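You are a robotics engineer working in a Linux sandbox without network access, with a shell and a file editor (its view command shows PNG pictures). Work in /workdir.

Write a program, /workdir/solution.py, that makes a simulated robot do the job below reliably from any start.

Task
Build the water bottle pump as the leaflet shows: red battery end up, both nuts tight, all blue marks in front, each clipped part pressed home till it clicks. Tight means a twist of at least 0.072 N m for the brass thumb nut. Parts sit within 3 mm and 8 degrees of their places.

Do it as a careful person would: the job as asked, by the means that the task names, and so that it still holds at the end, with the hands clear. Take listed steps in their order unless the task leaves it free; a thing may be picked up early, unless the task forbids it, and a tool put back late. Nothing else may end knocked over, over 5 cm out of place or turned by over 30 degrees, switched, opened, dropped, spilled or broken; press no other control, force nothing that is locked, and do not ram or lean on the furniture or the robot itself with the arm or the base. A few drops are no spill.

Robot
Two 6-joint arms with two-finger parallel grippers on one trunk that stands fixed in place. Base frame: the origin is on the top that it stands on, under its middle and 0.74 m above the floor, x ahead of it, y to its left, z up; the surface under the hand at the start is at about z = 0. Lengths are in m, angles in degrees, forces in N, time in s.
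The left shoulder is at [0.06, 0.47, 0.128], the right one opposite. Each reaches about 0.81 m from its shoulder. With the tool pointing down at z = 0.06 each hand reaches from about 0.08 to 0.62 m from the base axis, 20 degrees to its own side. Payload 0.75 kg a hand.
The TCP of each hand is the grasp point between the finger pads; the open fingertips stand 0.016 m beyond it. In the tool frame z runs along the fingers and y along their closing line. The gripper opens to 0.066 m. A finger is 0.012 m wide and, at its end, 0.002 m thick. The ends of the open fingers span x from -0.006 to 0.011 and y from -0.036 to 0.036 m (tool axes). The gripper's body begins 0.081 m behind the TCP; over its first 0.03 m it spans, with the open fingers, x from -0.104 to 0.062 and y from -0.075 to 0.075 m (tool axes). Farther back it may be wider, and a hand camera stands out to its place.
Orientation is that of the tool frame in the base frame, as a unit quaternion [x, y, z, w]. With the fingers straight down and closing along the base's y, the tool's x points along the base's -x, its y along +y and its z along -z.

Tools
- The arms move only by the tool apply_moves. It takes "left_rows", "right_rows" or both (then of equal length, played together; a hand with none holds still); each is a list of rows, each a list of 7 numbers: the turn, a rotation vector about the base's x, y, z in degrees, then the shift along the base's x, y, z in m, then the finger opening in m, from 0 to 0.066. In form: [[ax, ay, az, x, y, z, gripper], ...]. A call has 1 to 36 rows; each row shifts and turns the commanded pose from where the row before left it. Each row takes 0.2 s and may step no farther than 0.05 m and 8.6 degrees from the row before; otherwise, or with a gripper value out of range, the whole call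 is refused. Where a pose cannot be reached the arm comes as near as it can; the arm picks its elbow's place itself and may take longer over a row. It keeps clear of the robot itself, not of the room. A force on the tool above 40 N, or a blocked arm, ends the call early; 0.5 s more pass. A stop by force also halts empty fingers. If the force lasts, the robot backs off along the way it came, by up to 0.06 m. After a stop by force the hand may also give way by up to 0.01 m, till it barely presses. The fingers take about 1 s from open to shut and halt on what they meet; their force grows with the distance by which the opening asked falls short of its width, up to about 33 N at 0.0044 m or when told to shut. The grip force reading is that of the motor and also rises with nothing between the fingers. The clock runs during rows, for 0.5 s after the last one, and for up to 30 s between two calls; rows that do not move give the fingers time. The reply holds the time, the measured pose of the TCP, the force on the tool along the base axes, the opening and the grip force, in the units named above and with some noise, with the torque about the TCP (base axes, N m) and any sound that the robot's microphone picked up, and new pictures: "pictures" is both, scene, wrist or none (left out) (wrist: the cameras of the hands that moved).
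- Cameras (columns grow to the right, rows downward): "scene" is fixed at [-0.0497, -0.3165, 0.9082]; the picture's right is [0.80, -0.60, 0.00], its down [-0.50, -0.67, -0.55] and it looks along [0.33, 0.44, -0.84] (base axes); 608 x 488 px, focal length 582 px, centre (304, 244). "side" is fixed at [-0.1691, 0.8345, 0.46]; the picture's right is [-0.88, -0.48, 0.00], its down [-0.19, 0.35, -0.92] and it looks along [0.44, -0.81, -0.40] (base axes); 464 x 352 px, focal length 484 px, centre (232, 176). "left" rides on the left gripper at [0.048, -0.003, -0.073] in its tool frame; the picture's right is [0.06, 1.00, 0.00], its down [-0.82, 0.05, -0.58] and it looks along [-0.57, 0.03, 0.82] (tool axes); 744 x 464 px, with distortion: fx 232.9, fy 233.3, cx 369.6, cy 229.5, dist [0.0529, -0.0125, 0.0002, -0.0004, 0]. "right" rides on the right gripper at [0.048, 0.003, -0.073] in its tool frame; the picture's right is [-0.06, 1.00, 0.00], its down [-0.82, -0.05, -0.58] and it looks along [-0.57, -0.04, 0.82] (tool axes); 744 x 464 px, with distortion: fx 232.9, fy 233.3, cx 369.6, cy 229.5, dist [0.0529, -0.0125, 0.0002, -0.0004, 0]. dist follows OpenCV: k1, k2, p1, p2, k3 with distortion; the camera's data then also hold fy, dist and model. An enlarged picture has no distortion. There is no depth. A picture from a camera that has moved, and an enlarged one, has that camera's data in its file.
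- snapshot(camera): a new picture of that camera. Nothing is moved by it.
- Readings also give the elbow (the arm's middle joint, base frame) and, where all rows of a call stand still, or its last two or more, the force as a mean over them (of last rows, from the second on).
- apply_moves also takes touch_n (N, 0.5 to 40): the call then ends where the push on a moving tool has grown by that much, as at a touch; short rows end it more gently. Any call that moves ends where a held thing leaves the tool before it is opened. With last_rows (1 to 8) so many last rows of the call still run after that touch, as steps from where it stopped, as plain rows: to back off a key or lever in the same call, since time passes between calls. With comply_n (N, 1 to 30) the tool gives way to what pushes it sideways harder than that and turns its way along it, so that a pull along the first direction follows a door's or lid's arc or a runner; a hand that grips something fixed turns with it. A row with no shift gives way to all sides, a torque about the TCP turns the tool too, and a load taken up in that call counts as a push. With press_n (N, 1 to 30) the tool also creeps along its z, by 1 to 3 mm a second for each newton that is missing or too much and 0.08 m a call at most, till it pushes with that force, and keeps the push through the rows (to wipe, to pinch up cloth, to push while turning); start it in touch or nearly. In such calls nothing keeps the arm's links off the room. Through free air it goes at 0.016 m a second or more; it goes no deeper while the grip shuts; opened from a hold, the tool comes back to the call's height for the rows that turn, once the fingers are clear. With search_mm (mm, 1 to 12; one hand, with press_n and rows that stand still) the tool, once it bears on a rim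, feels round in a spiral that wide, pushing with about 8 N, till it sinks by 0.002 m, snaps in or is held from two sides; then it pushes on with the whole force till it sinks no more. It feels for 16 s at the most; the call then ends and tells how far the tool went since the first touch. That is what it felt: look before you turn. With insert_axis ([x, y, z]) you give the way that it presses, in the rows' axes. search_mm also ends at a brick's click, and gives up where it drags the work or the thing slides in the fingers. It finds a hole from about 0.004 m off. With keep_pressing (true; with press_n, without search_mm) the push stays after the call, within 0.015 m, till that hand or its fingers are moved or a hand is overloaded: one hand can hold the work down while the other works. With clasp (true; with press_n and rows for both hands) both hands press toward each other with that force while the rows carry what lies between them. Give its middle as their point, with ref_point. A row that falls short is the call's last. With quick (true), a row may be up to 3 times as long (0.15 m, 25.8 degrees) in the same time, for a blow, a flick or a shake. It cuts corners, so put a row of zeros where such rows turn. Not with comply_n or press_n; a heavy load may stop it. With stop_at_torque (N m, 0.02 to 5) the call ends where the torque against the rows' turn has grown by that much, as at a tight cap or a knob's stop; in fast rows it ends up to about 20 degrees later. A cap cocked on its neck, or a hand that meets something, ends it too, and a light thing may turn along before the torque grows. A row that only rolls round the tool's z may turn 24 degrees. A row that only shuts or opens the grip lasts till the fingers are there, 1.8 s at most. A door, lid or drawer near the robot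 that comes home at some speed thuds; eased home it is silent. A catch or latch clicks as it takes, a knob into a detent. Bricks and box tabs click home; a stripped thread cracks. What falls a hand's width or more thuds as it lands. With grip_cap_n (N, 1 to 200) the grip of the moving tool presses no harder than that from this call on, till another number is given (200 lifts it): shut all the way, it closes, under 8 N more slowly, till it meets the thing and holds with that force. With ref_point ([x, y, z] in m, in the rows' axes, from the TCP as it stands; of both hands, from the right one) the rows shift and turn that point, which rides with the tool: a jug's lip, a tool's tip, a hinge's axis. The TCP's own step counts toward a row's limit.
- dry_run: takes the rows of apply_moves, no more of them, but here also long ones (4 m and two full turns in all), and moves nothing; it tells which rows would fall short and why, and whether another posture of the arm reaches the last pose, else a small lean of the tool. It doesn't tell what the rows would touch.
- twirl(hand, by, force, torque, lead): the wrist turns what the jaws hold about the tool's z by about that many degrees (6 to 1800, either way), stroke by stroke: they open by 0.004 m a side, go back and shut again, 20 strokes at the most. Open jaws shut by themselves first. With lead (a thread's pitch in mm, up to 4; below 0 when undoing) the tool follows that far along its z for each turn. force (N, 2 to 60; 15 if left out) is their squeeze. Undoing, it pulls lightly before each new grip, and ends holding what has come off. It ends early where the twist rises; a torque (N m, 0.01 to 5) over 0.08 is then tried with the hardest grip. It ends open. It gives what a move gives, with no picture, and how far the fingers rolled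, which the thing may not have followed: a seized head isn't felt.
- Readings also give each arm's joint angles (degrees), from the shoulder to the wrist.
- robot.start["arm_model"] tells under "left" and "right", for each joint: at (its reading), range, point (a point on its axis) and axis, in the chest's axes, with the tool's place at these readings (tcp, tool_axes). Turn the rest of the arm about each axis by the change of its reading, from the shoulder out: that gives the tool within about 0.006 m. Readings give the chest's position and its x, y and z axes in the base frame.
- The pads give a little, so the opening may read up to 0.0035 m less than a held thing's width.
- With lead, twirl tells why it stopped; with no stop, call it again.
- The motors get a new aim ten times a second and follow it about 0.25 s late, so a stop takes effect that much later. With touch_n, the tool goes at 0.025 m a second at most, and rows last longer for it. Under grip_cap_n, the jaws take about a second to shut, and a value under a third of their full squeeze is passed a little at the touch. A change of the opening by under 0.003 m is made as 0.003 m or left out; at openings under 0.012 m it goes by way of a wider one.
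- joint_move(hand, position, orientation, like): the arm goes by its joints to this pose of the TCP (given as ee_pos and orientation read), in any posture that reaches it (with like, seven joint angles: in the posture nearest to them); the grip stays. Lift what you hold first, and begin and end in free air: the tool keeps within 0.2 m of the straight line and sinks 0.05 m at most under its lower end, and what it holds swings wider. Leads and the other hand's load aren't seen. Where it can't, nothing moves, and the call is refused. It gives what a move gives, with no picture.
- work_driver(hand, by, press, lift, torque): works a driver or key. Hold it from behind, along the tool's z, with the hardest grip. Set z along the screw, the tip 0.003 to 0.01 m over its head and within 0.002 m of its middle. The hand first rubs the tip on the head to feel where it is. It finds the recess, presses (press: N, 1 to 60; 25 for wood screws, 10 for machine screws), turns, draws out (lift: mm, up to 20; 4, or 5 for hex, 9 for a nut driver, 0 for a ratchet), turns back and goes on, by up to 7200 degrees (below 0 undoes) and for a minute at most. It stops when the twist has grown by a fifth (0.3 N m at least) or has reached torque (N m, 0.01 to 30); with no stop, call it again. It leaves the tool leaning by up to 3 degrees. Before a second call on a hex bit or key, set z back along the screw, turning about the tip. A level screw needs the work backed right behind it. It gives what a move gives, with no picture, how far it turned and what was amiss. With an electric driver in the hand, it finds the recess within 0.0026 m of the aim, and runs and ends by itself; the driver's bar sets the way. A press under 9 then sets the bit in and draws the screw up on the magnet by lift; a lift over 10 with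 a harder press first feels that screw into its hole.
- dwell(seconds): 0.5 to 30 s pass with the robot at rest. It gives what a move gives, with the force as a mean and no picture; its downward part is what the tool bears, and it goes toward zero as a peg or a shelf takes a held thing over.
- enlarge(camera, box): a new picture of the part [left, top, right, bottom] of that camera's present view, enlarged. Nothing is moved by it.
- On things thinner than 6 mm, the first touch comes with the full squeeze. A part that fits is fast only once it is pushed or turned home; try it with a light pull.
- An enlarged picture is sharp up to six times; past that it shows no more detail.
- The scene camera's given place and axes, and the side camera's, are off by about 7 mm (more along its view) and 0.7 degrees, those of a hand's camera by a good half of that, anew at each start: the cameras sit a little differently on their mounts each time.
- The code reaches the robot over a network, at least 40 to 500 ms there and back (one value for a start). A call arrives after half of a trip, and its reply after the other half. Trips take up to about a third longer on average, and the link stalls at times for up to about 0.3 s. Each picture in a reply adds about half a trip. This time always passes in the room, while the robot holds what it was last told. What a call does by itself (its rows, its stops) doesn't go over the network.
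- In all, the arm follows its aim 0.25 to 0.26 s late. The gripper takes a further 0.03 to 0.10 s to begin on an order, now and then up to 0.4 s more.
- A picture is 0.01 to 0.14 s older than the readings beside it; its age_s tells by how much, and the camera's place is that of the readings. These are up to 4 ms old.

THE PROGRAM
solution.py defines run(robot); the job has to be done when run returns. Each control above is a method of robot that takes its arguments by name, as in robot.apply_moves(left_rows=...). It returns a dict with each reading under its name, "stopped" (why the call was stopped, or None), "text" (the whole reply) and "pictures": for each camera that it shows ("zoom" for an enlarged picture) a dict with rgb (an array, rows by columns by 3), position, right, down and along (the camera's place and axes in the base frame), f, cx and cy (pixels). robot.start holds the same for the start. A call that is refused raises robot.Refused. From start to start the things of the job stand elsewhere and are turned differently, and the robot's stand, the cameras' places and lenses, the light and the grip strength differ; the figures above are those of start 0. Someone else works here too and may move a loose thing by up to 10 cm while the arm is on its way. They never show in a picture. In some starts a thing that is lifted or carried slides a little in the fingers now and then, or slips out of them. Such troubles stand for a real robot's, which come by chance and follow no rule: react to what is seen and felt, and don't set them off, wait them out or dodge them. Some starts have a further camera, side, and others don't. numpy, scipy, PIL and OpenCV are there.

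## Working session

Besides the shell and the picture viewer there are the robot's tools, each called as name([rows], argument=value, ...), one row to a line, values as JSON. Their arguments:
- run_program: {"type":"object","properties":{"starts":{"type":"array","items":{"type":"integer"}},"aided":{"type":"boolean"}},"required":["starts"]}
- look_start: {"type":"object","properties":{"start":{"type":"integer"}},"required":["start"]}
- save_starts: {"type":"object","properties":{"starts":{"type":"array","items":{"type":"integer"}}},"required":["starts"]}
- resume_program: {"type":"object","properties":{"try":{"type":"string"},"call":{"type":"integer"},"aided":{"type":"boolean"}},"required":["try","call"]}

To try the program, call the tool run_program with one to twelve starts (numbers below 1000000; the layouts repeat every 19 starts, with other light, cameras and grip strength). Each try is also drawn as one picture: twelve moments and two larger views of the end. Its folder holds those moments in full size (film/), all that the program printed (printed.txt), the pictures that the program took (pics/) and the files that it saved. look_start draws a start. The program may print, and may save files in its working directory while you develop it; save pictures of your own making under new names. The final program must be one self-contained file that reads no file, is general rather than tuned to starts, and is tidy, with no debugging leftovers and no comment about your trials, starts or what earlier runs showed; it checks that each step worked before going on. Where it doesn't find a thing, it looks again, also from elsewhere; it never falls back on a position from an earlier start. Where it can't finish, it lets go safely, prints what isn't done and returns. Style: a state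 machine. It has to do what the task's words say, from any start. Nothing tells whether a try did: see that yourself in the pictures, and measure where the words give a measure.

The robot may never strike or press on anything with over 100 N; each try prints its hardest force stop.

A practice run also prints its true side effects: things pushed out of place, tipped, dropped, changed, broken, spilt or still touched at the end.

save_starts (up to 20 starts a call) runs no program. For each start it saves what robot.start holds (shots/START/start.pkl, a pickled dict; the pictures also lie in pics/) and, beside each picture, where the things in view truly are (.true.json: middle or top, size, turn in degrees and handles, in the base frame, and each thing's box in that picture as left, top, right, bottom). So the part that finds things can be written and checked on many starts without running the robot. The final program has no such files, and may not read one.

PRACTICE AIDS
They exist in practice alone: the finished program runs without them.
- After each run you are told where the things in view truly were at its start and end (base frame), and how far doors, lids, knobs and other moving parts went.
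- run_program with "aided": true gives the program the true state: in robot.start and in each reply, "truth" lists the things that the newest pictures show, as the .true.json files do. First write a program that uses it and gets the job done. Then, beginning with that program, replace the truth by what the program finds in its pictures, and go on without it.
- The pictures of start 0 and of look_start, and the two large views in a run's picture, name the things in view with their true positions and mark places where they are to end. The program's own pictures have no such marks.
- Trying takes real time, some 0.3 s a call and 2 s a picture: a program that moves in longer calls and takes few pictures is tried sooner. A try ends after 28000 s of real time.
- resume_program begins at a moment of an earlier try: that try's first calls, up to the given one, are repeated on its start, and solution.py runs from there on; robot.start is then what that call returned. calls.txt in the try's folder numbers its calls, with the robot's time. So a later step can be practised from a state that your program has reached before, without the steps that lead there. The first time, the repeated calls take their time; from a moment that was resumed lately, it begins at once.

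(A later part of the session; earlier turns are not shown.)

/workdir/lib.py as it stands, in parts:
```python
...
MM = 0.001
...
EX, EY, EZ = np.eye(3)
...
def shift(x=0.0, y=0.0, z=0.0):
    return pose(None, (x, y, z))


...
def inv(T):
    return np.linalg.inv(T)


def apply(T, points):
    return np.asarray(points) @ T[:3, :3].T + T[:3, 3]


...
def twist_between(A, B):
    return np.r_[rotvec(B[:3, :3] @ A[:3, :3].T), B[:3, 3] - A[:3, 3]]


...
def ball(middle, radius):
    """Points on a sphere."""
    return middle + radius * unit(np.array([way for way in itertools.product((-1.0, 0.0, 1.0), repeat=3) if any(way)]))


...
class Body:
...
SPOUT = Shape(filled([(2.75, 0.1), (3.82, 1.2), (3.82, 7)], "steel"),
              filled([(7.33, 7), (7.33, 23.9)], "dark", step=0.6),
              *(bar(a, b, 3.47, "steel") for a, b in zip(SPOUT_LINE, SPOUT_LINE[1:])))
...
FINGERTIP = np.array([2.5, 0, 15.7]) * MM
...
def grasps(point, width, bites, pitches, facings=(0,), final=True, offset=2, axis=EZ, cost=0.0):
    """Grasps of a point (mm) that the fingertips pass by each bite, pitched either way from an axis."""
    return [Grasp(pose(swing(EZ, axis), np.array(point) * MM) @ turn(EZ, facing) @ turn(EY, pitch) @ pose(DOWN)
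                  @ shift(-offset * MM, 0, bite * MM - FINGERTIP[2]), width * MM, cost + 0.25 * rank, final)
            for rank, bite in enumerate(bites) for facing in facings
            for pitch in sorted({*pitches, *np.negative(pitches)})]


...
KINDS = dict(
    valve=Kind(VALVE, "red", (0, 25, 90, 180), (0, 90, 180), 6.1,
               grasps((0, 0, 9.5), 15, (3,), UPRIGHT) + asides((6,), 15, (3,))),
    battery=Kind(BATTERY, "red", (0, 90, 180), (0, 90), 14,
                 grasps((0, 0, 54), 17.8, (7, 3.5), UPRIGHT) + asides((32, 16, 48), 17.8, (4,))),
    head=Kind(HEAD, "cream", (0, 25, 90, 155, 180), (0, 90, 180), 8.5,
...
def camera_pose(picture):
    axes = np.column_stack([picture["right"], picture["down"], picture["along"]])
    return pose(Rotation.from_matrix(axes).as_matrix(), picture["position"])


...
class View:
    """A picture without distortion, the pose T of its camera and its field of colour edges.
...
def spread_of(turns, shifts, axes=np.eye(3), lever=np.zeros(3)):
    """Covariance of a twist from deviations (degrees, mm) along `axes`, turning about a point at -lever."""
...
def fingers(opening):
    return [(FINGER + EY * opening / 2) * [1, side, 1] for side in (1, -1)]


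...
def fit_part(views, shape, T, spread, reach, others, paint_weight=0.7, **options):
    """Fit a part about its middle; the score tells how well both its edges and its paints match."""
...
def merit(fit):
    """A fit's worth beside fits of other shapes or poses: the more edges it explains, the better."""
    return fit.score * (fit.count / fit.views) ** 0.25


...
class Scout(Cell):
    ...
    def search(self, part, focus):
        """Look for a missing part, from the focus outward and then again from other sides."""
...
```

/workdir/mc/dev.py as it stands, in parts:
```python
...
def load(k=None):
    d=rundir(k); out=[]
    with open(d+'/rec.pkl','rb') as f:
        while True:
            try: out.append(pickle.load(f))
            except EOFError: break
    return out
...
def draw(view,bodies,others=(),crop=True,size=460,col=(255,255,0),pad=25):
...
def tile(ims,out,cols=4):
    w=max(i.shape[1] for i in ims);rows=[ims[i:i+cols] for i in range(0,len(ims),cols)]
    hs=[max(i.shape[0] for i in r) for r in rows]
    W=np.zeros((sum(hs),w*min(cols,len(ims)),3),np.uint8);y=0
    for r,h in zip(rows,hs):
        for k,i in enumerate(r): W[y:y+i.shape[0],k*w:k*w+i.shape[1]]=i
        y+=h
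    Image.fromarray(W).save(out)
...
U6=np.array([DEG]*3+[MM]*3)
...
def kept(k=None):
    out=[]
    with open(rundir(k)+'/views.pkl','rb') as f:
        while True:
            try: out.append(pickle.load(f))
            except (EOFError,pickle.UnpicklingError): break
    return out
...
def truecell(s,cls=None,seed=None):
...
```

```bash
cd /workdir && cat src/c_tkinds.py; sed -n 825,852p runs/056_start187/calls.txt | tr '\n' ';'; cat runs/056_start187/pics/928_zoom.json; cat runs/056_start187/pics/905_zoom.json
```

```text
FINGERTIP = np.array([2.5, 0, 15.7]) * MM
DOWN = np.diag([-1.0, 1.0, -1.0])


@dataclass(eq=False)
class Grasp:
    """The tool's pose in a part's frame; only a `final` grasp will do for fitting the part."""
    T: np.ndarray
    width: float
    cost: float
    final: bool

    @property
    def is_pinch(self):
        return self.width < 5.5 * MM


def grasps(point, width, bites, pitches, facings=(0,), final=True, offset=2, axis=EZ, cost=0.0):
    """Grasps of a point (mm) that the fingertips pass by each bite, pitched either way from an axis."""
    return [Grasp(pose(swing(EZ, axis), np.array(point) * MM) @ turn(EZ, facing) @ turn(EY, pitch) @ pose(DOWN)
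                  @ shift(-offset * MM, 0, bite * MM - FINGERTIP[2]), width * MM, cost + 0.25 * rank, final)
            for rank, bite in enumerate(bites) for facing in facings
            for pitch in sorted({*pitches, *np.negative(pitches)})]


def pinches(*settings):
    """Grasps of the shell's wall at its round sides, each by its pitch and the fingertips' x and depth (mm).

    They go only so deep that the inner finger, which widens toward its root, stays clear of the rim."""
    return [Grasp(way_round @ shift(0, 44.5 * MM, SHELL.high[2]) @ turn(EZ, facing) @ shift(x * MM, 0, -depth * MM)
                  @ turn(EY, pitch) @ pose(DOWN) @ shift(*-FINGERTIP), 5 * MM, 0.12 * rank, False)
            for rank, (pitch, x, depth) in enumerate(settings) for facing in (0, 180) for way_round in SHELL_TURNS]


@dataclass(eq=False)
class Kind:
    """What there is to know of a kind of part.

    `cue` is the paint that gives it away (None: only its edges do), `tilts` are the ways in which it may be found,
    `rests` those in which it may be put down, and `entry` is how far above its seat (mm) it first meets the pump.
    A part that clips in has `pushes`, the ways of setting the fingertips on it.
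    Some parts can be `passed` from hand to hand."""
    shape: Shape
    cue: str
    tilts: tuple
    rests: tuple
    entry: float
    grasps: list
    pushes: list = ()
    round: bool = True
    passed: bool = False


def pushes(height, opening, facings=(0,)):
    return grasps((0, 0, height), opening, (0,), (0, 10), facings, offset=2.5)


def asides(heights, width, bites, ends=None):
    """Grasps for turning a round part over or getting it out of a corner: at each height, or else by its ends."""
    choices = [grasp for rank, height in enumerate(heights)
               for grasp in grasps((0, 0, height), width, bites, TURNING, final=False, cost=0.3 * (rank > 0))]
    if ends:
        choices += grasps((0, 0, np.mean(ends)), np.ptp(ends), (2, -2), (0,), (0, 180), final=False, axis=EY, cost=0.3)
    return choices


FLATS, BROADSIDES = (90, 270), (0, 15, 35, 145, 165, 180, 195, 215, 325, 345)
UPRIGHT, TURNING = (0, 15, 30, 45), (40, 50, 70, 90, 110, 130, 140, 165)
KINDS = dict(
    valve=Kind(VALVE, "red", (0, 25, 90, 180), (0, 90, 180), 6.1,
               grasps((0, 0, 9.5), 15, (3,), UPRIGHT) + asides((6,), 15, (3,))),
    battery=Kind(BATTERY, "red", (0, 90, 180), (0, 90), 14,
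                 grasps((0, 0, 54), 17.8, (7, 3.5), UPRIGHT) + asides((32, 16, 48), 17.8, (4,))),
    head=Kind(HEAD, "cream", (0, 25, 90, 155, 180), (0, 90, 180), 8.5,
              grasps((0, 0, 13), 26, (7, 4), UPRIGHT) + asides((11,), 26, (7, 3), (0, 22.1)), pushes(22.1, 16)),
    motor=Kind(MOTOR, None, (0, 90, 180), (90, 180), 5.4,
               grasps((0, 0, 26), 24, (7, 4), UPRIGHT) + asides((22, 13, 31), 24, (6, 3), (0, 38.8)), pushes(38.8, 13)),
    spacer=Kind(SPACER, None, (0, 90), (0, 90), 77,
                grasps((0, 0, 57), 11.9, (7, 3), (0, 15, 30)) + asides((45, 22), 11.9, (3.5, 2))),
    circuit=Kind(CIRCUIT, "green", (0,), (0,), 10,
                 grasps((0, 0, 0.8), 40.1, (7, 0.5), (0, 15), FLATS)
                 + grasps((0, 0, 6), 13.8, (3,), (0, 20), (0, 180), final=False), round=False),
    nut=Kind(NUT, "brass", (0, 90), (0, 90), 8.5,
             grasps((0, 0, 6), 14.5, (4,), (0,), offset=0)
             + grasps((0, 0, 6.5), 14.5, (3, 1.5), (0, 20, 40, 50), final=False)
             + asides((5,), 14.5, (3, 1.5))),
    shell=Kind(SHELL, "dark", (0, -90), (0, 180), 85,
               grasps((0, 0, 82), 57, (7,), UPRIGHT, FLATS)
               + grasps((0, 0, 14), 57, (7,), (135, 150), FLATS, final=False)
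               + pinches((-40, 7.5, 7.4), (30, -7, 6.7), (-46, 7.9, 5.3),
                         (38, -7.6, 4), (-54, 9.5, 3), (46, -9.8, 2.4)),
               pushes(94.4, 64, (56, 124, 236, 304)), round=False, passed=True),
    lid=Kind(LID, "dark", (0, 180), (0,), 5.9,
             grasps((0, 0, 12), 57, (2.5,), (0, 15, 30), FLATS), pushes(18, 34, FLATS), round=False),
    spout=Kind(SPOUT, None, (0, 90, -90, 130, -130), (90, -90), 7.75,
               grasps((0, 0, 31), 6.9, (4,), (0, 15, 30), (90,))
               + grasps((0, 0, 31), 6.9, (4,), (0, 15, 30), (270,), cost=0.3)
               + grasps((0, 0, 32), 6.9, (4,), (45,), FLATS)
               + grasps((0, 0, 13), 14.7, (4.5, 3), (90, 105, 120), BROADSIDES, final=False)
               + grasps((0, 38, 46.3), 6.9, (3.5, 1.8), (45, 65, 85, 125), BROADSIDES, final=False, axis=SPOUT_ARM),
               grasps((0, 0, 30), 6.9, (4,), (0,), FLATS, offset=0), round=False, passed=True),
    ring=Kind(RING, "sky", (0, 25, 90), (0,), 8.3, grasps((0, 0, 5), 32, (3, 1.8), UPRIGHT)),
    key=Kind(KEY, None, (0, 30, 90, 180), (0, 90, 180), 5.5,
             grasps((0, 0, 10), 23.5, (2.5, 1.5), UPRIGHT) + asides((10, 6.5), 23.5, (3,)), pushes(14, 13)))

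# The leaflet's steps: each part and its seat in the base's frame.
STEPS = [("valve", 11, 41), ("battery", -15.5, 40.1), ("head", 11, 46.5), ("motor", 11, 63.2), ("spacer", 34, 39.95),
         ("spacer", -34, 39.95), ("circuit", 0, 107.4), ("nut", 34, 109), ("nut", -34, 109), ("shell", 0, 33.95),
         ("lid", 0, 122.45), ("spout", 26, 140.7), ("ring", -16, 140.45), ("key", -16, 143.25)]


@dataclass(eq=False)
class Part(Body):
    """A part of the kit; its pose is None while it is not known."""
    name: str
    seat: np.ndarray
    pushed: int = 0
    strokes: int = 0
    secured: bool = False
    fitted: bool = False
    mark_seen: bool = False

    @property
    def kind(self):
        return KINDS[self.name]
825 1628.8 s apply_moves;826 1630.2 s apply_moves;827 1631.7 s apply_moves;828 1633.2 s apply_moves;829 1634.8 s apply_moves;830 1636.3 s apply_moves;831 1636.5 s enlarge;832 1638.0 s apply_moves;833 1639.4 s apply_moves;834 1640.7 s apply_moves;835 1642.0 s apply_moves;836 1643.5 s apply_moves;837 1644.9 s apply_moves;838 1646.4 s apply_moves;839 1646.7 s enlarge;840 1652.1 s apply_moves;841 1660.3 s apply_moves;842 1662.8 s apply_moves;843 1664.2 s apply_moves;844 1664.4 s enlarge;845 1666.0 s apply_moves;846 1667.1 s apply_moves;847 1668.3 s apply_moves;848 1669.4 s apply_moves;849 1670.5 s apply_moves;850 1671.8 s apply_moves;851 1673.4 s apply_moves;852 1675.6 s apply_moves;{"position": [0.1546, 0.0796, 0.1299], "right": [0.9434, 0.2479, 0.2204], "down": [0.1841, -0.944, 0.2738], "along": [0.276, -0.2178, -0.9362], "f": 317.0, "cx": 482.2, "cy": 299.5, "age_s": 0.031}{"position": [0.2301, 0.0791, 0.1006], "right": [-0.5615, -0.3708, 0.7397], "down": [-0.0765, 0.9134, 0.3999], "along": [-0.8239, 0.168, -0.5413], "f": 300.6, "cx": 353.6, "cy": 285.0, "age_s":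 0.024}
```

```bash
cd /workdir && export OMP_NUM_THREADS=1 OPENBLAS_NUM_THREADS=1; cat > t50.py <<'EOF'
from dev import *
c=truecell(1);L,R=c.arms
d='runs/056_start187/pics/'
def vw(n,arm,width):
    p=json.load(open(f'{d}{n}_zoom.json'));p['rgb']=np.array(Image.open(f'{d}{n}_zoom.png').convert('RGB'))
    C=camera_pose(p);T=C@inv(arm.calibration.drawn_mount)
    masks=[np.vstack([ball(k,0.6*MM) for k in apply(T,f)]) for f in fingers(width)]
    return View(p,C,masks,0),T
ims=[]
for n in (877,928,934,941):
    v,T=vw(n,R,0.0055)
    res=[]
    for g in KINDS['spout'].grasps:
        if g.final or g.width>0.01 or g.cost: continue
        P=T@inv(g.T);lever=apply(P,SPOUT.middle)-apply(T,FINGERTIP-4*MM*EZ)
        f=fit_part([v],SPOUT,P,spread_of([3,5,3],[3,1,3],T[:3,:3],lever),8*MM,[],guesses=8,paint_weight=0)
        res.append((merit(f),f,g))
    res.sort(key=lambda r:-r[0])
    for m,f,g in res[:3]:
        print(n,round(m,2),round(f.score,2),f.count,KINDS['spout'].grasps.index(g),twist_between(shift(*FINGERTIP),inv(T)@f.T@g.T@shift(*FINGERTIP))/U6)
    ims.append(draw(v,[Body(SPOUT,res[0][1].T)]));ims.append(draw(v,[Body(SPOUT,T@inv(res[0][2].T))]))
tile(ims,'v/a.png',4)
EOF
time python3 t50.py
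```

```text
877 2.45 0.63 227 167 [ 3.51 -0.22 -0.54  3.12 -1.11  6.2 ]
877 2.33 0.59 248 168 [ 4.54  6.41  3.34  5.49 -2.77 -2.  ]
877 1.97 0.51 231 176 [-5.55  5.19 -2.4   5.83 -0.77 -1.36]
928 1.96 0.5 235 193 [ 4.97 11.74  4.6   2.3  -1.81  4.83]
928 1.53 0.39 230 192 [ 1.65 -5.66  0.18  2.39  0.84  5.72]
928 1.17 0.5 29 162 [-1.54 -2.76  2.18 -2.47 -2.78 -1.87]
934 1.92 0.48 253 193 [5.61 6.32 0.76 4.39 1.52 0.17]
934 1.44 0.37 232 144 [ 1.85  5.45  0.66 -2.57  3.78 -4.13]
934 1.42 0.36 245 192 [ -4.01 -17.51   2.4    3.73  -2.45   3.98]
941 1.61 0.41 239 193 [-4.61  2.02  2.28  5.1  -3.68  5.61]
941 1.59 0.4 247 192 [ -0.29 -13.25   3.08   0.96  -2.78   6.45]
941 1.36 0.35 222 145 [ 4.84  1.25 -0.67  3.95 -1.05  8.65]
real	0m11.225s
user	0m11.949s
sys	0m0.408s
```

View /workdir/v/a.png

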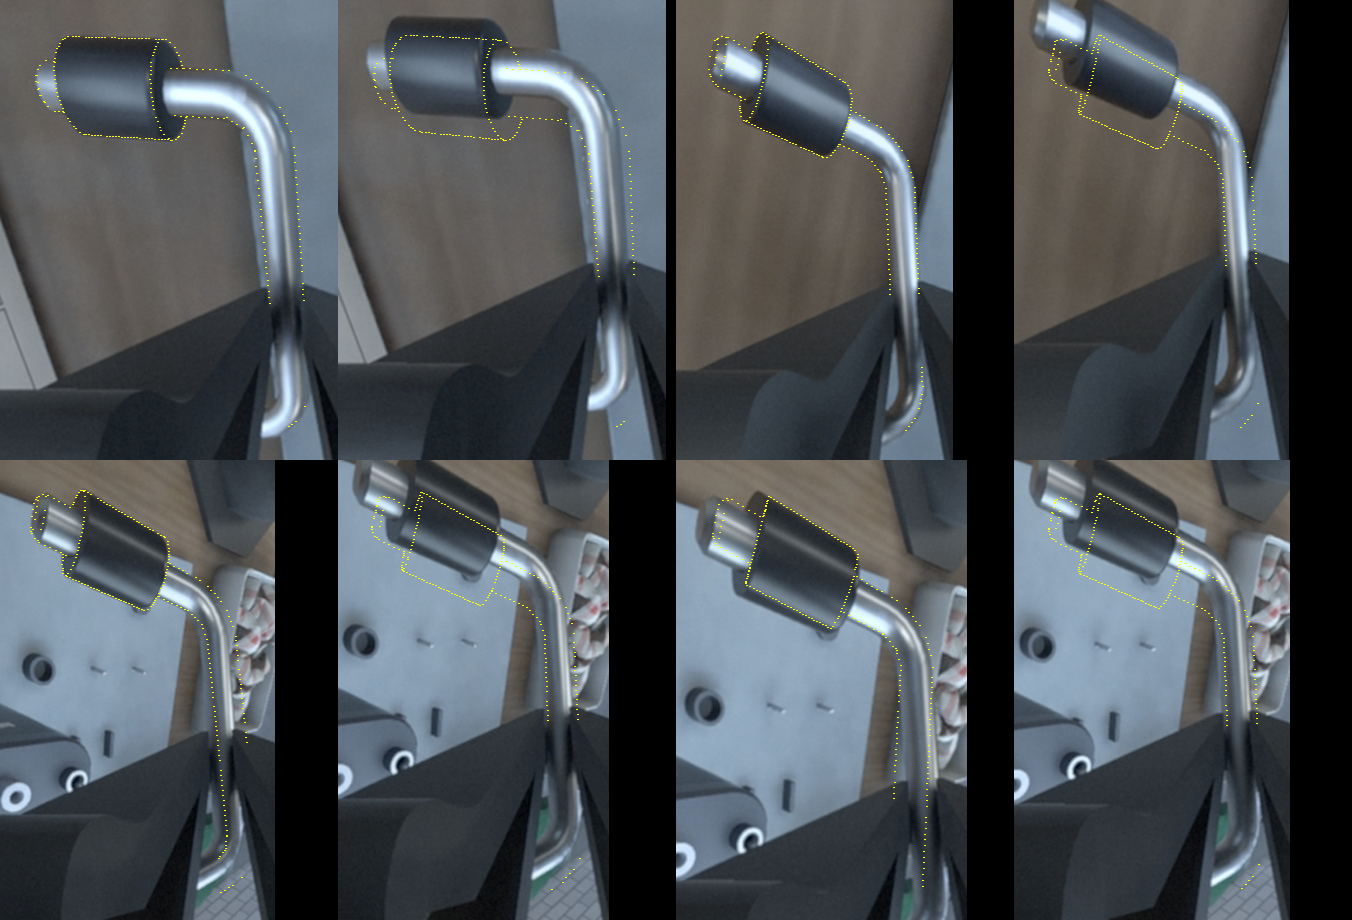

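```bash
cd /workdir && for d in runs/05[45]_start* runs/051_start* runs/048_start*; do [ -f $d/log.txt ] && grep -E "(gauge|last look) spout|plan spout|TROUBLE.*spout" $d/log.txt | cut -c1-175 | sed "s#^#${d:5:3}:${d:14} #"; done > /tmp/sp.txt; wc -l /tmp/sp.txt; grep -c "plan spout" /tmp/sp.txt; grep "last look" /tmp/sp.txt | awk '{for(i=1;i<=NF;i++) if($i=="spout") printf "%s/%s ", $(i+1), $(i+2)}'; echo; grep TROUBLE /tmp/sp.txt; grep "^055:168" /tmp/sp.txt;  grep "^054:15[67]" /tmp/sp.txt
```

```text
331 /tmp/sp.txt
143
0.554/200 0.611/190 0.477/206 0.616/185 0.556/288 0.507/186 0.513/199 0.573/186 0.545/287 0.608/189 0.514/279 0.697/152 0.547/203 0.675/191 0.481/203 0.354/190 0.596/204 0.579/185 0.528/204 0.689/187 0.578/195 0.68/188 0.756/182 0.496/214 0.511/195 0.659/185 0.495/287 0.464/198 0.594/187 0.543/276 0.755/130 0.588/294 0.614/186 0.495/202 0.615/183 0.541/289 0.634/192 0.415/208 0.569/188 0.582/196 0.625/184 0.578/201 0.608/188 0.577/209 0.57/184 0.555/193 0.621/186 0.538/289 0.621/190 0.475/291 0.513/187 0.616/203 0.608/184 0.43/300 0.593/193 0.421/201 0.66/189 0.628/197 0.622/184 0.496/200 0.614/186 0.486/211 0.638/183 0.536/202 0.679/185 0.434/287 0.589/197 0.608/199 0.658/181 0.531/199 0.642/183 0.418/278 0.607/152 0.52/202 0.653/188 0.479/197 0.608/191 0.547/203 0.598/193 0.577/286 0.676/189 0.378/279 0.632/154 0.547/208 0.691/185 0.59/200 0.585/189 0.525/203 0.643/184 0.515/203 0.651/186 0.504/278 0.665/142 
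054:165 [781 1654s cpu169] TROUBLE the spout was not where it was expected
054:165 [805 1781s cpu273] TROUBLE the spout was not where it was expected
055:177 [807 1444s cpu112] TROUBLE there is no way to bring the spout to its seat
055:168 [813 1418s cpu102] plan spout 3.418 r(46,-8 t8@-89 x@-103 p75 c0.25 o4.5) r(28,4 t36@112 x@-165 p75 c0.25 o7.0) l(23,4 t40@-67 x@17 p15 c0.3 o7.0) l(35,12 t15@87 x@87 p15 c0.3
055:168 [816 1432s cpu102] last look spout 0.543 276 [0.04, 0.11, 0.09, 1.24, 0.07, -0.31]
055:168 [823 1439s cpu103] plan spout 2.297 held r(28,4 t37@111 x@-166 p75 c0 o7.0) l(23,4 t40@-67 x@17 p15 c0.3 o7.0) l(35,12 t15@87 x@87 p15 c0.3 o3.0)
055:168 [829 1451s cpu104] gauge spout [1.0, 0.94, 0.81] 0.604 392 [0.5, -1.11, -0.04, 0.44, 0.06, -1.22] 5.7
055:168 [838 1464s cpu104] last look spout 0.755 130 [0.21, 0.06, -0.11, -0.28, 0.19, -0.15]
055:168 [846 1472s cpu105] plan spout 0.28 held l(35,12 t14@87 x@87 p14 c0 o3.0)
055:168 [855 1491s cpu106] gauge spout [1.0, 1.29, 1.01] 0.57 379 [0.25, -0.66, -0.66, -0.02, 0.2, -0.98] 6.0
054:156 [809 1473s cpu98] plan spout 1.875 r(46,-12 t7@40 x@142 p90 c0.0 o4.5) r(26,-1 t50@127 x@120 p90 c0.0 o7.0) l(24,2 t40@-60 x@-134 p0 c0.0 o7.0) l(35,7 t0@0 x@-90 p0 c0.0 o3.0)
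054:156 [812 1483s cpu99] last look spout 0.556 288 [0.14, 0.13, 0.04, 0.36, -0.11, -0.91]
054:156 [819 1490s cpu99] plan spout 1.591 held r(26,-1 t50@128 x@120 p90 c0 o7.0) l(24,2 t40@-60 x@-134 p0 c0.0 o7.0) l(35,7 t0@0 x@-90 p0 c0.0 o3.0)
054:156 [825 1504s cpu100] gauge spout [1.0, 0.96, 0.86] 0.431 373 [-1.21, 2.06, 0.79, 1.06, 0.51, 0.13] 13.5
054:156 [828 1510s cpu100] last look spout 0.507 186 [-0.11, -0.15, 0.11, -0.33, -1.17, 0.19]
054:156 [836 1518s cpu101] plan spout 0.072 held l(35,7 t1@71 x@-90 p1 c0 o3.0)
054:156 [844 1535s cpu102] gauge spout [1.0, 0.89, 0.63] 0.602 389 [0.82, 0.38, 2.1, -0.77, -0.07, 0.5] 6.0
054:157 [747 1398s cpu94] plan spout 1.73 r(41,-12 t7@-133 x@-152 p90 c0.0 o7.0) r(24,1 t51@103 x@-90 p90 c0.0 o7.0) l(24,4 t40@-90 x@-172 p0 c0.0 o7.0) l(35,12 t0@0 x@-91 p0 c0.0 o3.
054:157 [750 1412s cpu94] last look spout 0.513 199 [-0.17, 0.02, 0.18, -0.07, -0.22, -0.7]
054:157 [757 1419s cpu94] plan spout 1.6 held r(24,1 t52@103 x@-90 p91 c0 o7.0) l(24,4 t40@-90 x@-172 p0 c0.0 o7.0) l(35,12 t0@0 x@-91 p0 c0.0 o3.0)
054:157 [763 1431s cpu95] gauge spout [1.0, 0.96, 0.81] 0.599 423 [-3.67, -1.44, -0.17, 0.12, 0.0, 0.09] 13.7
054:157 [766 1436s cpu95] last look spout 0.573 186 [0.47, 0.21, 0.13, -0.57, -0.14, 0.03]
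054:157 [774 1445s cpu96] plan spout 0.052 held l(35,11 t2@93 x@-91 p2 c0 o3.0)
054:157 [782 1464s cpu97] gauge spout [1.0, 0.67, 0.71] 0.551 348 [-0.14, 5.74, -0.36, 3.92, -0.02, -1.7] 5.9
```

```bash
cd /workdir && python3 - <<'EOF'
import glob,re
for d in sorted(glob.glob('runs/04[4578]_*')+glob.glob('runs/05[145]_*')):
    try: L=open(d+'/log.txt').read().splitlines()
    except: continue
    L=[l for l in L if re.search('(gauge|last look|hold|plan) spout|TROUBLE.*spout',l)]
    for i,l in enumerate(L):
        m=re.search(r'plan spout \S+ held (\S+ \S+ \S+ p\d+)',l)
        if m and l.count('(')>=3 and i+2<len(L) and 'gauge' in L[i+1] and float(L[i+1].split()[-1])<9:
            print(d[5:],m.group(1));print('    ',L[i-1][20:]);print('    ',L[i+1][20:]);print('    ',L[i+2][20:])
EOF
```

```text
044_start92 r(28,4 t39@110 x@-166 p77
     ld spout [1.0, 1.12, 0.94] 0.443 218 [2.81, 0.16, -0.62, -0.48, -1.26, -3.73] 5.7
     uge spout [1.0, 0.96, 0.79] 0.545 387 [5.39, -1.34, 1.98, 0.57, 0.16, -1.49] 5.7
     ast look spout 0.597 145 [0.05, -0.06, -0.01, 0.04, -0.17, 0.06]
045_start102 r(28,3 t39@94 x@167 p75
     ld spout [1.0, 0.93, 0.95] 0.368 225 [1.64, 2.68, 0.28, 0.42, -1.33, -2.58] 5.8
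     uge spout [1.0, 1.31, 0.96] 0.557 401 [7.88, -4.06, 2.79, 0.57, 0.16, -2.8] 5.8
     st look spout 0.55 203 [-0.36, -0.02, -0.12, 0.02, -0.2, 0.16]
045_start76 r(28,3 t51@112 x@-163 p89
     ld spout [1.0, 0.95, 0.78] 0.481 219 [-0.02, -1.5, -0.57, 0.02, -0.15, 1.53] 5.7
     uge spout [1.0, 0.93, 0.58] 0.565 401 [-0.49, 1.63, -0.19, -0.03, 0.31, -0.71] 5.7
     st look spout 0.521 205 [0.48, -0.06, 0.03, -0.08, -0.14, -0.32]
047_start114 r(28,3 t47@84 x@-180 p87
     old spout [1.0, 0.89, 0.93] 0.465 227 [-0.22, -1.55, -0.82, -0.74, -0.57, 1.39] 5.6
     auge spout [1.0, 0.97, 0.93] 0.703 458 [-0.94, 3.3, -0.59, 0.51, 0.25, -1.94] 5.6
     ast look spout 0.631 193 [-0.22, -0.14, 0.09, 0.13, -0.17, 0.17]
048_start111 r(29,3 t51@121 x@-169 p76
     old spout [1.0, 0.98, 0.86] 0.681 219 [1.39, -1.07, -0.53, -0.87, -0.59, 0.14] 5.7
     auge spout [1.0, 0.96, 0.83] 0.556 420 [1.22, -1.49, -0.4, -0.19, 0.58, -1.16] 5.7
     ast look spout 0.607 152 [0.2, 0.0, -0.23, 0.17, 0.03, -0.01]
048_start121 r(28,2 t44@79 x@151 p75
     old spout [1.0, 0.99, 0.86] 0.467 217 [0.57, -0.03, -0.03, -0.03, 0.14, -0.12] 5.6
     auge spout [1.0, 0.98, 0.86] 0.601 466 [1.7, -1.52, 0.48, 0.27, -0.05, -0.4] 5.6
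     ast look spout 0.632 154 [0.14, -0.15, -0.09, 0.28, -0.06, -0.18]
048_start130 r(28,4 t37@111 x@-166 p75
     old spout [1.0, 1.03, 0.89] 0.594 216 [0.65, 0.01, -0.25, -0.6, -0.36, 0.66] 5.7
     auge spout [1.0, 0.99, 0.87] 0.606 406 [0.55, -0.59, 0.04, -0.05, 0.19, -1.02] 5.7
     ast look spout 0.665 142 [0.27, -0.06, -0.08, 0.64, -0.23, -0.11]
051_start140 r(28,3 t39@94 x@167 p75
     ld spout [1.0, 0.86, 0.88] 0.478 223 [1.24, 3.33, 0.3, 1.13, -0.41, -2.97] 5.7
     uge spout [1.0, 0.98, 0.64] 0.629 404 [7.2, -5.01, 2.9, 0.57, -0.63, -0.45] 5.7
     st look spout 0.589 197 [-0.17, -0.08, -0.06, 0.15, -0.3, 0.13]
054_start159 r(28,2 t43@74 x@148 p76
     old spout [1.0, 0.94, 0.83] 0.451 218 [1.34, 3.4, -0.66, 0.1, -0.53, -3.25] 5.7
     auge spout [1.0, 0.98, 0.89] 0.57 446 [6.78, -5.11, 0.89, 0.06, -0.47, -1.1] 5.7
     ast look spout 0.697 152 [-0.12, -0.1, -0.21, 0.21, 0.05, -0.07]
055_start168 r(28,4 t37@111 x@-166 p75
     old spout [1.0, 0.98, 0.84] 0.621 217 [0.55, 0.54, -0.32, 0.69, -0.11, -0.93] 5.7
     auge spout [1.0, 0.94, 0.81] 0.604 392 [0.5, -1.11, -0.04, 0.44, 0.06, -1.22] 5.7
     ast look spout 0.755 130 [0.21, 0.06, -0.11, -0.28, 0.19, -0.15]
055_start171 r(27,3 t47@82 x@179 p87
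     ld spout [1.0, 0.96, 0.96] 0.568 231 [-0.21, -0.03, -0.54, 0.02, 0.18, 0.05] 5.8
     uge spout [1.0, 0.98, 0.84] 0.68 459 [-0.12, 1.05, -0.66, -0.61, 0.6, -0.91] 5.8
     st look spout 0.634 192 [-0.02, -0.36, -0.01, -0.38, -0.18, -0.19]
```

```bash
cd /workdir && cat src/j_fit.py
```

```text
# ---------------------------------------------------------------------------
# Fitting: putting a part into its seat, clipping it in or screwing it down
# ---------------------------------------------------------------------------

PROBES = [np.zeros(3)] * 2 + [rot(EZ * 2.4 * k) @ EX * (1 + 0.1 * k) * MM for k in range(7)]
THREAD, PITCH, TIGHT = 4.2 * MM, 0.7 * MM, 0.072
STROKE, WEIGHING = 336 * DEG, 4.5 * MM
FREE_STROKES = int(THREAD / PITCH * 2 * np.pi / STROKE)
SPOUT_YAWS = [way * 5 * k ** 1.3 for k in range(9) for way in (1, -1)][1:]
GRIP_PUSHES, FIRM_PUSHES = (6, 11, 16), (8, 14, 20, 25, 30, 34)


class Fitter(Handler):
    def seat(self, part):
        return self.base.T @ part.seat

    def pump_views(self, arm, body, steep=False):
        """Views of the pump together with a body on or over it."""
        low, high = apply(self.base.T, BASE.low[2] * EZ), apply(body.T, [*body.shape.middle[:2], body.shape.high[2]])
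        return self.close_ups(arm, body, (low + high) / 2, np.hypot(norm(high - low) / 2, 0.05), steep)

    def measure_pump(self, views, part, screens):
        """Find where the base, with what is clipped to it, has got to in its nest; tell whether it is there."""
        fitted = [other for other in self.parts if other.fitted]
        firm = [self.base, *(other for other in fitted if other.kind.pushes and other.name != "spout")]
        level = self.base.T @ shift(z=part.seat[2, 3] + (self.frame - self.base.T)[2, 3])
        fit = fit_bodies(views, firm, level, spread_of([0.1, 0.1, 1], [1, 1, 0.15]), 3 * MM,
                         [body for body in screens if body not in firm])
        trace("pump", fit.score, fit.count, twist_between(level, fit.T) / UNITS, twist_between(self.frame, self.base.T) / UNITS)
        if fit.score < 0.25:
            return False
        self.base.T = pose(rot(EZ * rotvec(fit.T)[2]), fit.T[:3, 3]) @ shift(z=-part.seat[2, 3])
        for other in fitted:
            other.T = self.seat(other)
        keep(views, "pump", part.name, self.base.T)
        return True

    def gauge(self, arm):
        """Measure the pump and the part that an arm holds over it, with the help of the other hand's camera."""
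        views = self.pump_views(self.other(arm), arm.load)
        self.measure_hold(arm, views)
        return self.measure_pump(views, arm.part, [arm.load, *self.screens(self.other(arm), [])])

    def line_up(self, arm, seat, height):
        """Bring the held part exactly over a pose, a little above the height where it would first touch."""
        goal, point = seat @ inv(arm.hold), arm.hold[:3, 3]
        if arm.joints(np.array([goal, shift(z=(height + 9) * MM) @ goal]))[1].min() < 0:
            raise Trouble(f"the {arm.part.name} is held so that its seat is out of reach")
        for _ in range(4):
            arm.approach(goal, -EZ, height + np.array([9, 6, 3]), point)
            if norm((arm.load.T - seat)[:2, 3]) < 0.8 * MM:
                break

    def insert(self, touch):
        """Put the held part into its seat; where it catches, lift it and try again a little aside."""
        arm, part = touch.arm, touch.arm.part
        entry, spin = part.kind.entry, inv(self.seat(part)) @ touch.T
        bottom = 3 * MM + THREAD * (part.name == "nut") * 0.85
        self.close_in(arm, touch.tool, -EZ, (entry + 18) * MM, (entry + 12) * MM)
        if not self.gauge(arm):
            raise Trouble("the pump is not where it should be")
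        height, pump_hangs_on = entry * MM, False
        for attempt, probe in enumerate(PROBES):
            if attempt in (2, 6) and height < (entry - 4) * MM:
                self.measure_hold(arm)
            elif attempt in (2, 6):
                arm.slide(0.012 * EZ, free=False)
                pump_hangs_on = not self.gauge(arm)
            seat = shift(*probe) @ self.seat(part) @ spin
            self.line_up(arm, seat, min(height / MM, entry))
            arm.heard = ""
            height = self.sink(arm, arm.hold[:3, 3], seat[:3, 3], (2 if part.kind.pushes else -2.5) * MM)
            trace("sunk", part.name, attempt, height / MM)
            fingers_land = (height < (entry - 1.5) * MM
                            and (attempt > 1 or self.obstacles([part]).hand_gap(arm.T, arm.width) < 0.3 * MM))
            if height < bottom + 1.5 * MM * fingers_land or arm.clicked or pump_hangs_on:
                return
        self.back_off(arm, EZ, (entry + 15) * MM - height)
        raise Trouble(f"the {part.name} does not go into its seat")

    def press(self, arm, T, forces):
        """Push harder and harder till a clip is heard."""
        for force in forces:
            if not arm.clicked:
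                arm.bear_down(T, force)
                trace("  press", force, (apply(arm.T, FINGERTIP) - apply(T, FINGERTIP)) / MM, arm.force, arm.heard)
        arm.relax()

    def reach_for(self, part, choices, margin, height):
        """Bring the better placed hand to a height over a seated part, as in one of some grasps; tell arm and pose."""
        spins = SPINS if part.kind.round else SPINS[:1]
        tools = np.array([self.seat(part) @ spin @ grasp.T for spin in spins for grasp in choices])
        obstacles, opening = self.obstacles([part]), choices[0].width + 2 * margin
        crowding = [np.exp(-obstacles.hand_gap(T, opening, 3 * MM) / MM) for T in tools]
        costs = {arm: posture_costs(arm, tools) + 5 * tilts(tools) ** 2 + crowding for arm in self.arms}
        arm = min(self.arms, key=lambda arm: costs[arm].min())
        tool, arm.opening, arm.heard = tools[costs[arm].argmin()], opening, ""
        self.close_in(arm, tool, -EZ, 0.028, 0.02)
        arm.approach(tool, -EZ, np.linspace(14, height / MM, 3))
        return arm, tool

    def push_home(self, part):
        """Press a part into its clip with the fingertips; tell whether it clicked."""
        arm, tool = self.reach_for(part, part.kind.pushes, 0, 5 * MM)
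        self.sink(arm, FINGERTIP, apply(tool, FINGERTIP))
        self.press(arm, tool, FIRM_PUSHES)
        self.back_off(arm, EZ, 0.02)
        return arm.clicked

    def has_swivelled(self, arm):
        """Tell whether the spout seems to have turned about its stem in the fingers."""
        view, T = arm.view(ball(arm.load.middle, SPOUT.radius + 7 * MM)), arm.load.T
        spread = spread_of([0.3, 0.3, 1.5], 0.2, T[:3, :3], arm.load.middle - T[:3, 3])
        fits = [fit_part([view], SPOUT, T @ turn(EZ, yaw), spread, 0, []) for yaw in np.linspace(-10, 10, 9)]
        trace("swivel", twist_between(self.seat(arm.part), max(fits, key=merit).T)[2] / DEG, np.array([merit(fit) for fit in fits]))
        keep([view], "swivel", "spout", max(fits, key=merit).T)
        return abs(twist_between(self.seat(arm.part), max(fits, key=merit).T)[2]) > 3.5 * DEG

    def square_up(self, part):
        """Take hold of the spout, which swivels in its seat till it is clipped in, and turn its arm the right way."""
        askew = twist_between(self.seat(part), part.T)[2]
        choices = [replace(grasp, T=turn(EZ, askew / DEG) @ grasp.T) for grasp in part.kind.pushes]
        arm, _ = self.reach_for(part, choices, 7 * MM, 0)
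        arm.grip(0)
        # The stem has some play in the fingers, which a roll past the mark takes up.
        mark = arm.aim[5] + askew
        for roll in (mark + np.clip(askew, -6 * DEG, 6 * DEG), mark):
            arm.roll_to(roll, rows=4)
        arm.part, arm.grasp, arm.hold = part, choices[0], inv(arm.T) @ self.seat(part)

    def wind_back(self, arm, place):
        """Roll the open fingers back round a nut, and once more if they are not centred on its place by then."""
        for attempt in range(6):
            if attempt:
                arm.queue([np.r_[arm.aim[:5], 0]])
            arm.roll_to(-STROKE / 2)
            miss = place - apply(arm.T, FINGERTIP * EZ)
            trace("  centre", -miss / MM, tilts(arm.T) * 45, arm.force)
            if norm(miss[:2]) > 8 * MM:
                break
            arm.nudge(miss * [0.6, 0.6, 0.45])
            if norm(miss * [1, 1, 0.6]) < (1.7 + 0.15 * attempt) * MM:
                return
        raise Trouble("the fingers do not get round the nut")

    def screw_down(self, part):
        """Run a nut down its thread in whole strokes of the wrist, and then tighten it; tell whether it is tight."""
        arm, tool = self.reach_for(part, part.kind.grasps[:1], 4.5 * MM, 5 * MM)
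        opening, place = arm.opening, apply(tool, FINGERTIP * EZ) + 2.5 * MM * EZ
        drags, tight, gripped = [], False, True
        while gripped and not tight and len(drags) < 3 * FREE_STROKES:
            self.wind_back(arm, place)
            drags.append(-arm.torque[2])
            arm.grip(0)
            arm.nudge(-WEIGHING * EZ)
            part.strokes += 1
            if part.strokes <= FREE_STROKES:
                arm.roll_to(STROKE / 2, stop_at_torque=4 * TIGHT)
            else:
                tight = self.tighten(arm, np.median(drags))
            gripped = arm.width > 9 * MM
            trace("  stroke", arm.q[5] / DEG, (apply(arm.T, FINGERTIP * EZ) - place) / MM, arm.force, arm.torque, arm.width / MM, arm.heard)
            arm.nudge(WEIGHING * EZ)
            arm.grip(opening)
        self.back_off(arm, EZ, 0.025)
        return tight and gripped

    def tighten(self, arm, drag):
        """Roll on step by step till the noisy twist, less the wrist's own drag, is surely over what is asked."""
        excess = 0
        while excess < 2 * TIGHT and arm.aim[5] < STROKE / 2:
            arm.roll_to(min(arm.aim[5] + 14 * DEG, STROKE / 2))
            excess = max(0, excess + arm.torque[2] - drag - 1.3 * TIGHT)
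            trace("  tighten", arm.q[5] / DEG, arm.torque[2], drag, arm.width / MM)
        return excess >= 2 * TIGHT

    def examine(self, arm, part):
        """Look how a part sits in the pump; tell whether it is in its seat, but for what fastening it will make up."""
        body = Body(part.shape, self.seat(part))
        views, screens = self.pump_views(arm, body, steep=part.name == "spout"), self.screens(arm, [part])
        if not self.measure_pump(views, part, [body, *screens]):
            raise Trouble("the pump is not where it should be")
        start = shift(z=THREAD * (part.name == "nut")) @ self.seat(part)
        fits = {yaw: fit_part(views, part.shape, start @ turn(EZ, yaw), spread_of(3, [1.5, 1.5, 3]),
                              5 * MM, screens, guesses=4)
                for yaw in (SPOUT_YAWS if part.name == "spout" else (0,))}
        fit = fits[max(fits, key=lambda yaw: fits[yaw].score * fits[yaw].count ** 0.7 * (300 - abs(yaw)))]
        offset = twist_between(self.seat(part), fit.T)
        trace("RESULT", part.name, fit.score, offset / UNITS)
        keep(views, "result", part.name, fit.T)
        if fit.score < 0.27:
            return False
        part.T = fit.T
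        return norm(offset[3:5]) < 3 * MM and offset[5] < (8 if part.name == "nut" or part.kind.pushes else 2.5) * MM
```

```bash
cd /workdir && python3 - <<'EOF'
import glob,re,collections
import numpy as np
S=collections.defaultdict(list);G=collections.defaultdict(list)
for d in sorted(glob.glob('runs/04[4578]_*')+glob.glob('runs/05[145]_*')):
    try: L=open(d+'/log.txt').read().splitlines()
    except: continue
    for i,l in enumerate(L):
        m=re.search(r'last look (\w+) (\S+) (\d+)',l)
        if m:
            if 'has been moved' in L[i+1]: print(d[5:],l[:150])
            elif d[5:8] in('054','055'): S[m.group(1)].append(float(m.group(2)))
        m=re.search(r'gauge (\w+) \[.*?\] (\S+) (\d+)',l)
        if m: G[m.group(1)].append(float(m.group(2)))
for k in S: print(k,len(S[k]),np.percentile(S[k],[0,5,50]).round(2),' gauge',len(G[k]),np.percentile(G[k],[0,2,10,50]).round(2))
EOF
```

```text
044_start87 [168 344s cpu26] last look head 0.277 162 [-0.01, -0.27, 0.11, -2.56, -1.33, 0.14]
044_start89 [92 193s cpu26] last look valve 0.0 89 [0.02, -0.02, 0.0, -0.45, -0.24, -0.16]
045_start101 [86 195s cpu22] last look valve 0.0 98 [-0.01, -0.0, -0.0, -0.15, 0.34, -0.12]
045_start104 [416 781s cpu65] last look nut 0.0 125 [-0.01, -0.01, -0.0, -0.15, 0.21, 0.1]
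047_start105 [470 874s cpu61] last look nut 0.0 126 [0.02, 0.01, 0.0, 0.18, -0.5, -0.12]
047_start108 [855 1798s cpu106] last look ring 0.0 326 [-0.0, 0.01, 0.0, -0.19, 0.03, 0.12]
048_start125 [85 185s cpu25] last look valve 0.0 100 [-0.0, -0.0, -0.0, -0.12, 0.21, 0.02]
051_start142 [162 320s cpu33] last look head 0.0 343 [-0.07, -0.02, 0.0, -0.33, 1.3, -0.3]
054_start155 [88 164s cpu22] last look valve 0.0 99 [0.0, -0.01, 0.0, -0.41, -0.16, -0.13]
054_start163 [163 372s cpu31] last look head 0.066 239 [-0.0, -0.18, -0.08, -2.09, 0.31, 1.13]
054_start164 [187 396s cpu35] last look head 0.274 336 [-0.12, 0.02, 0.1, -0.07, 0.06, -0.03]
054_start164 [198 424s cpu38] last look head 0.248 337 [-0.13, 0.02, -0.19, -0.24, 0.05, 0.4]
054_start164 [210 451s cpu40] last look head 0.243 338 [-0.14, 0.02, 0.01, -0.25, 0.1, -0.09]
054_start164 [223 492s cpu43] last look head 0.25 337 [-0.13, 0.02, -0.06, -0.09, 0.03, -0.07]
054_start164 [236 534s cpu48] last look head 0.237 337 [-0.12, 0.02, 0.03, -0.09, -0.0, -0.03]
055_start172 [689 1299s cpu83] last look shell 0.152 345 [0.21, -0.18, 0.47, -1.65, 0.7, -0.19]
055_start172 [704 1328s cpu85] last look shell 0.18 197 [-0.5, 0.02, -0.13, -0.4, -2.04, -0.71]
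055_start173 [300 663s cpu69] last look motor 0.036 159 [-0.02, -0.04, -0.02, -0.35, 0.17, -1.19]
055_start174 [163 336s cpu29] last look head 0.0 343 [0.01, 0.05, -0.0, 0.72, -0.04, 0.29]
055_start176 [380 706s cpu52] last look nut 0.0 126 [-0.01, 0.0, 0.0, 0.06, 0.38, 0.16]
valve 26 [0.32 0.54 0.79]  gauge 84 [0.46 0.52 0.55 0.64]
battery 24 [0.67 0.69 0.76]  gauge 84 [0.53 0.54 0.57 0.68]
head 32 [0.52 0.55 0.7 ]  gauge 82 [0.32 0.37 0.44 0.51]
motor 38 [0.36 0.38 0.54]  gauge 80 [0.43 0.44 0.46 0.54]
spacer 49 [0.53 0.56 0.63]  gauge 160 [0.39 0.46 0.54 0.62]
circuit 24 [0.6  0.62 0.67]  gauge 81 [0.38 0.39 0.44 0.53]
nut 63 [0.48 0.56 0.66]  gauge 169 [0.4  0.42 0.48 0.56]
shell 65 [0.58 0.6  0.69]  gauge 137 [0.16 0.54 0.59 0.69]
lid 26 [0.61 0.62 0.67]  gauge 81 [0.37 0.41 0.46 0.53]
spout 49 [0.35 0.47 0.58]  gauge 159 [0.36 0.41 0.46 0.56]
ring 30 [0.63 0.66 0.74]  gauge 88 [0.53 0.55 0.6  0.68]
key 24 [0.45 0.45 0.55]  gauge 83 [0.34 0.4  0.46 0.53]
```

```bash
cd /workdir && export OMP_NUM_THREADS=1 OPENBLAS_NUM_THREADS=1; sed -n 1,200p devhead.py | grep -n "def keep" -A14; cat > t51.py <<'EOF'
from dev import *
import time
c=truecell(1);rng=np.random.default_rng(0)
cases=[]
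for r in ['44:92','45:102','47:114','48:121','51:140','54:159','55:168','55:171','54:156','55:172']:
    for k in kept(r):
        tag=k[1] if not isinstance(k,dict) else k['tag']
        break
    print(type(k), k.keys() if isinstance(k,dict) else len(k), tag if isinstance(k,dict) else '');break
EOF
python3 t51.py | cut -c1-300
```

```text
36:def keep(views, *tag):
37-    _pk.dump(dict(tag=tag, call=_NOW[0], views=[dict(T=v.T, f=v.f, centre=v.centre, grey=v.grey, png=cv2.imencode('.png', v.rgb)[1], clear=cv2.imencode('.png', (v.clear * 255).astype(np.uint8))[1], tag=tag) for v in views]), _VIEWS); _VIEWS.flush()
38-_SKIP = ("force", "torque", 'robot', 'arms', 'parts', 'fixtures', 'zones', 'chain', 'calibration', 'part', 'reply', 'q', 'width', 'shape')
39-def checkpoint(c, name):
40-    own = lambda o: {k: v for k, v in vars(o).items() if k not in _SKIP and type(v).__module__ in ('builtins', 'numpy') and not callable(v)}
41-    _pk.dump(dict(reply={k: v for k, v in c.robot.full.items() if k not in ("pictures", "truth")}, cell=own(c), base=c.base.T if c.fixtures else None, parts=[own(p) for p in c.parts], arms=[(dict(own(a), grasp=a.grasp and vars(a.grasp)), own(a.calibration), vars(a.chain), a.part and c.parts.index(a.part)) for a in c.arms]), open(f'ck_{_NOW[0]}.pkl', 'wb'))
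42-    return ''
43-def restore(cls, robot, path):
44-    d = _pk.load(open(path, 'rb'))
45-    s0 = _pk.load(open('/workdir/shots/1/start.pkl', 'rb'))
46-    robot.start = {**s0, **robot.start, 'arm_model': s0['arm_model'], 'pictures': s0['pictures']}
47-    robot.n = _NOW[0] = int(path.split('_')[-1][:-4])
48-    c = cls(robot); vars(c).update(d['cell']); c.lay_out(c.frame); c.fence(CLUTTER)
49-    if d.get('base') is not None: c.base.T = d['base']
50-    for p, v in zip(c.parts, d['parts']): vars(p).update(v, seat=p.seat)
<class 'dict'> dict_keys(['tag', 'call', 'views']) ('identify', [('valve', None), ('battery', None), ('head', None), ('motor', None), ('spacer', None), ('spacer', None), ('circuit', None), ('nut', None), ('nut', None), ('shell', None), ('lid', None), ('spout', None), ('ring', None), ('key', None)], 
       [-0.  ,  1.  ,  0.  ,  0.09],
       [ 0.  ,  0.  ,  1.  ,  0.01],
       [ 0.  ,  0.  ,  0.  ,  1.  ]]))
```

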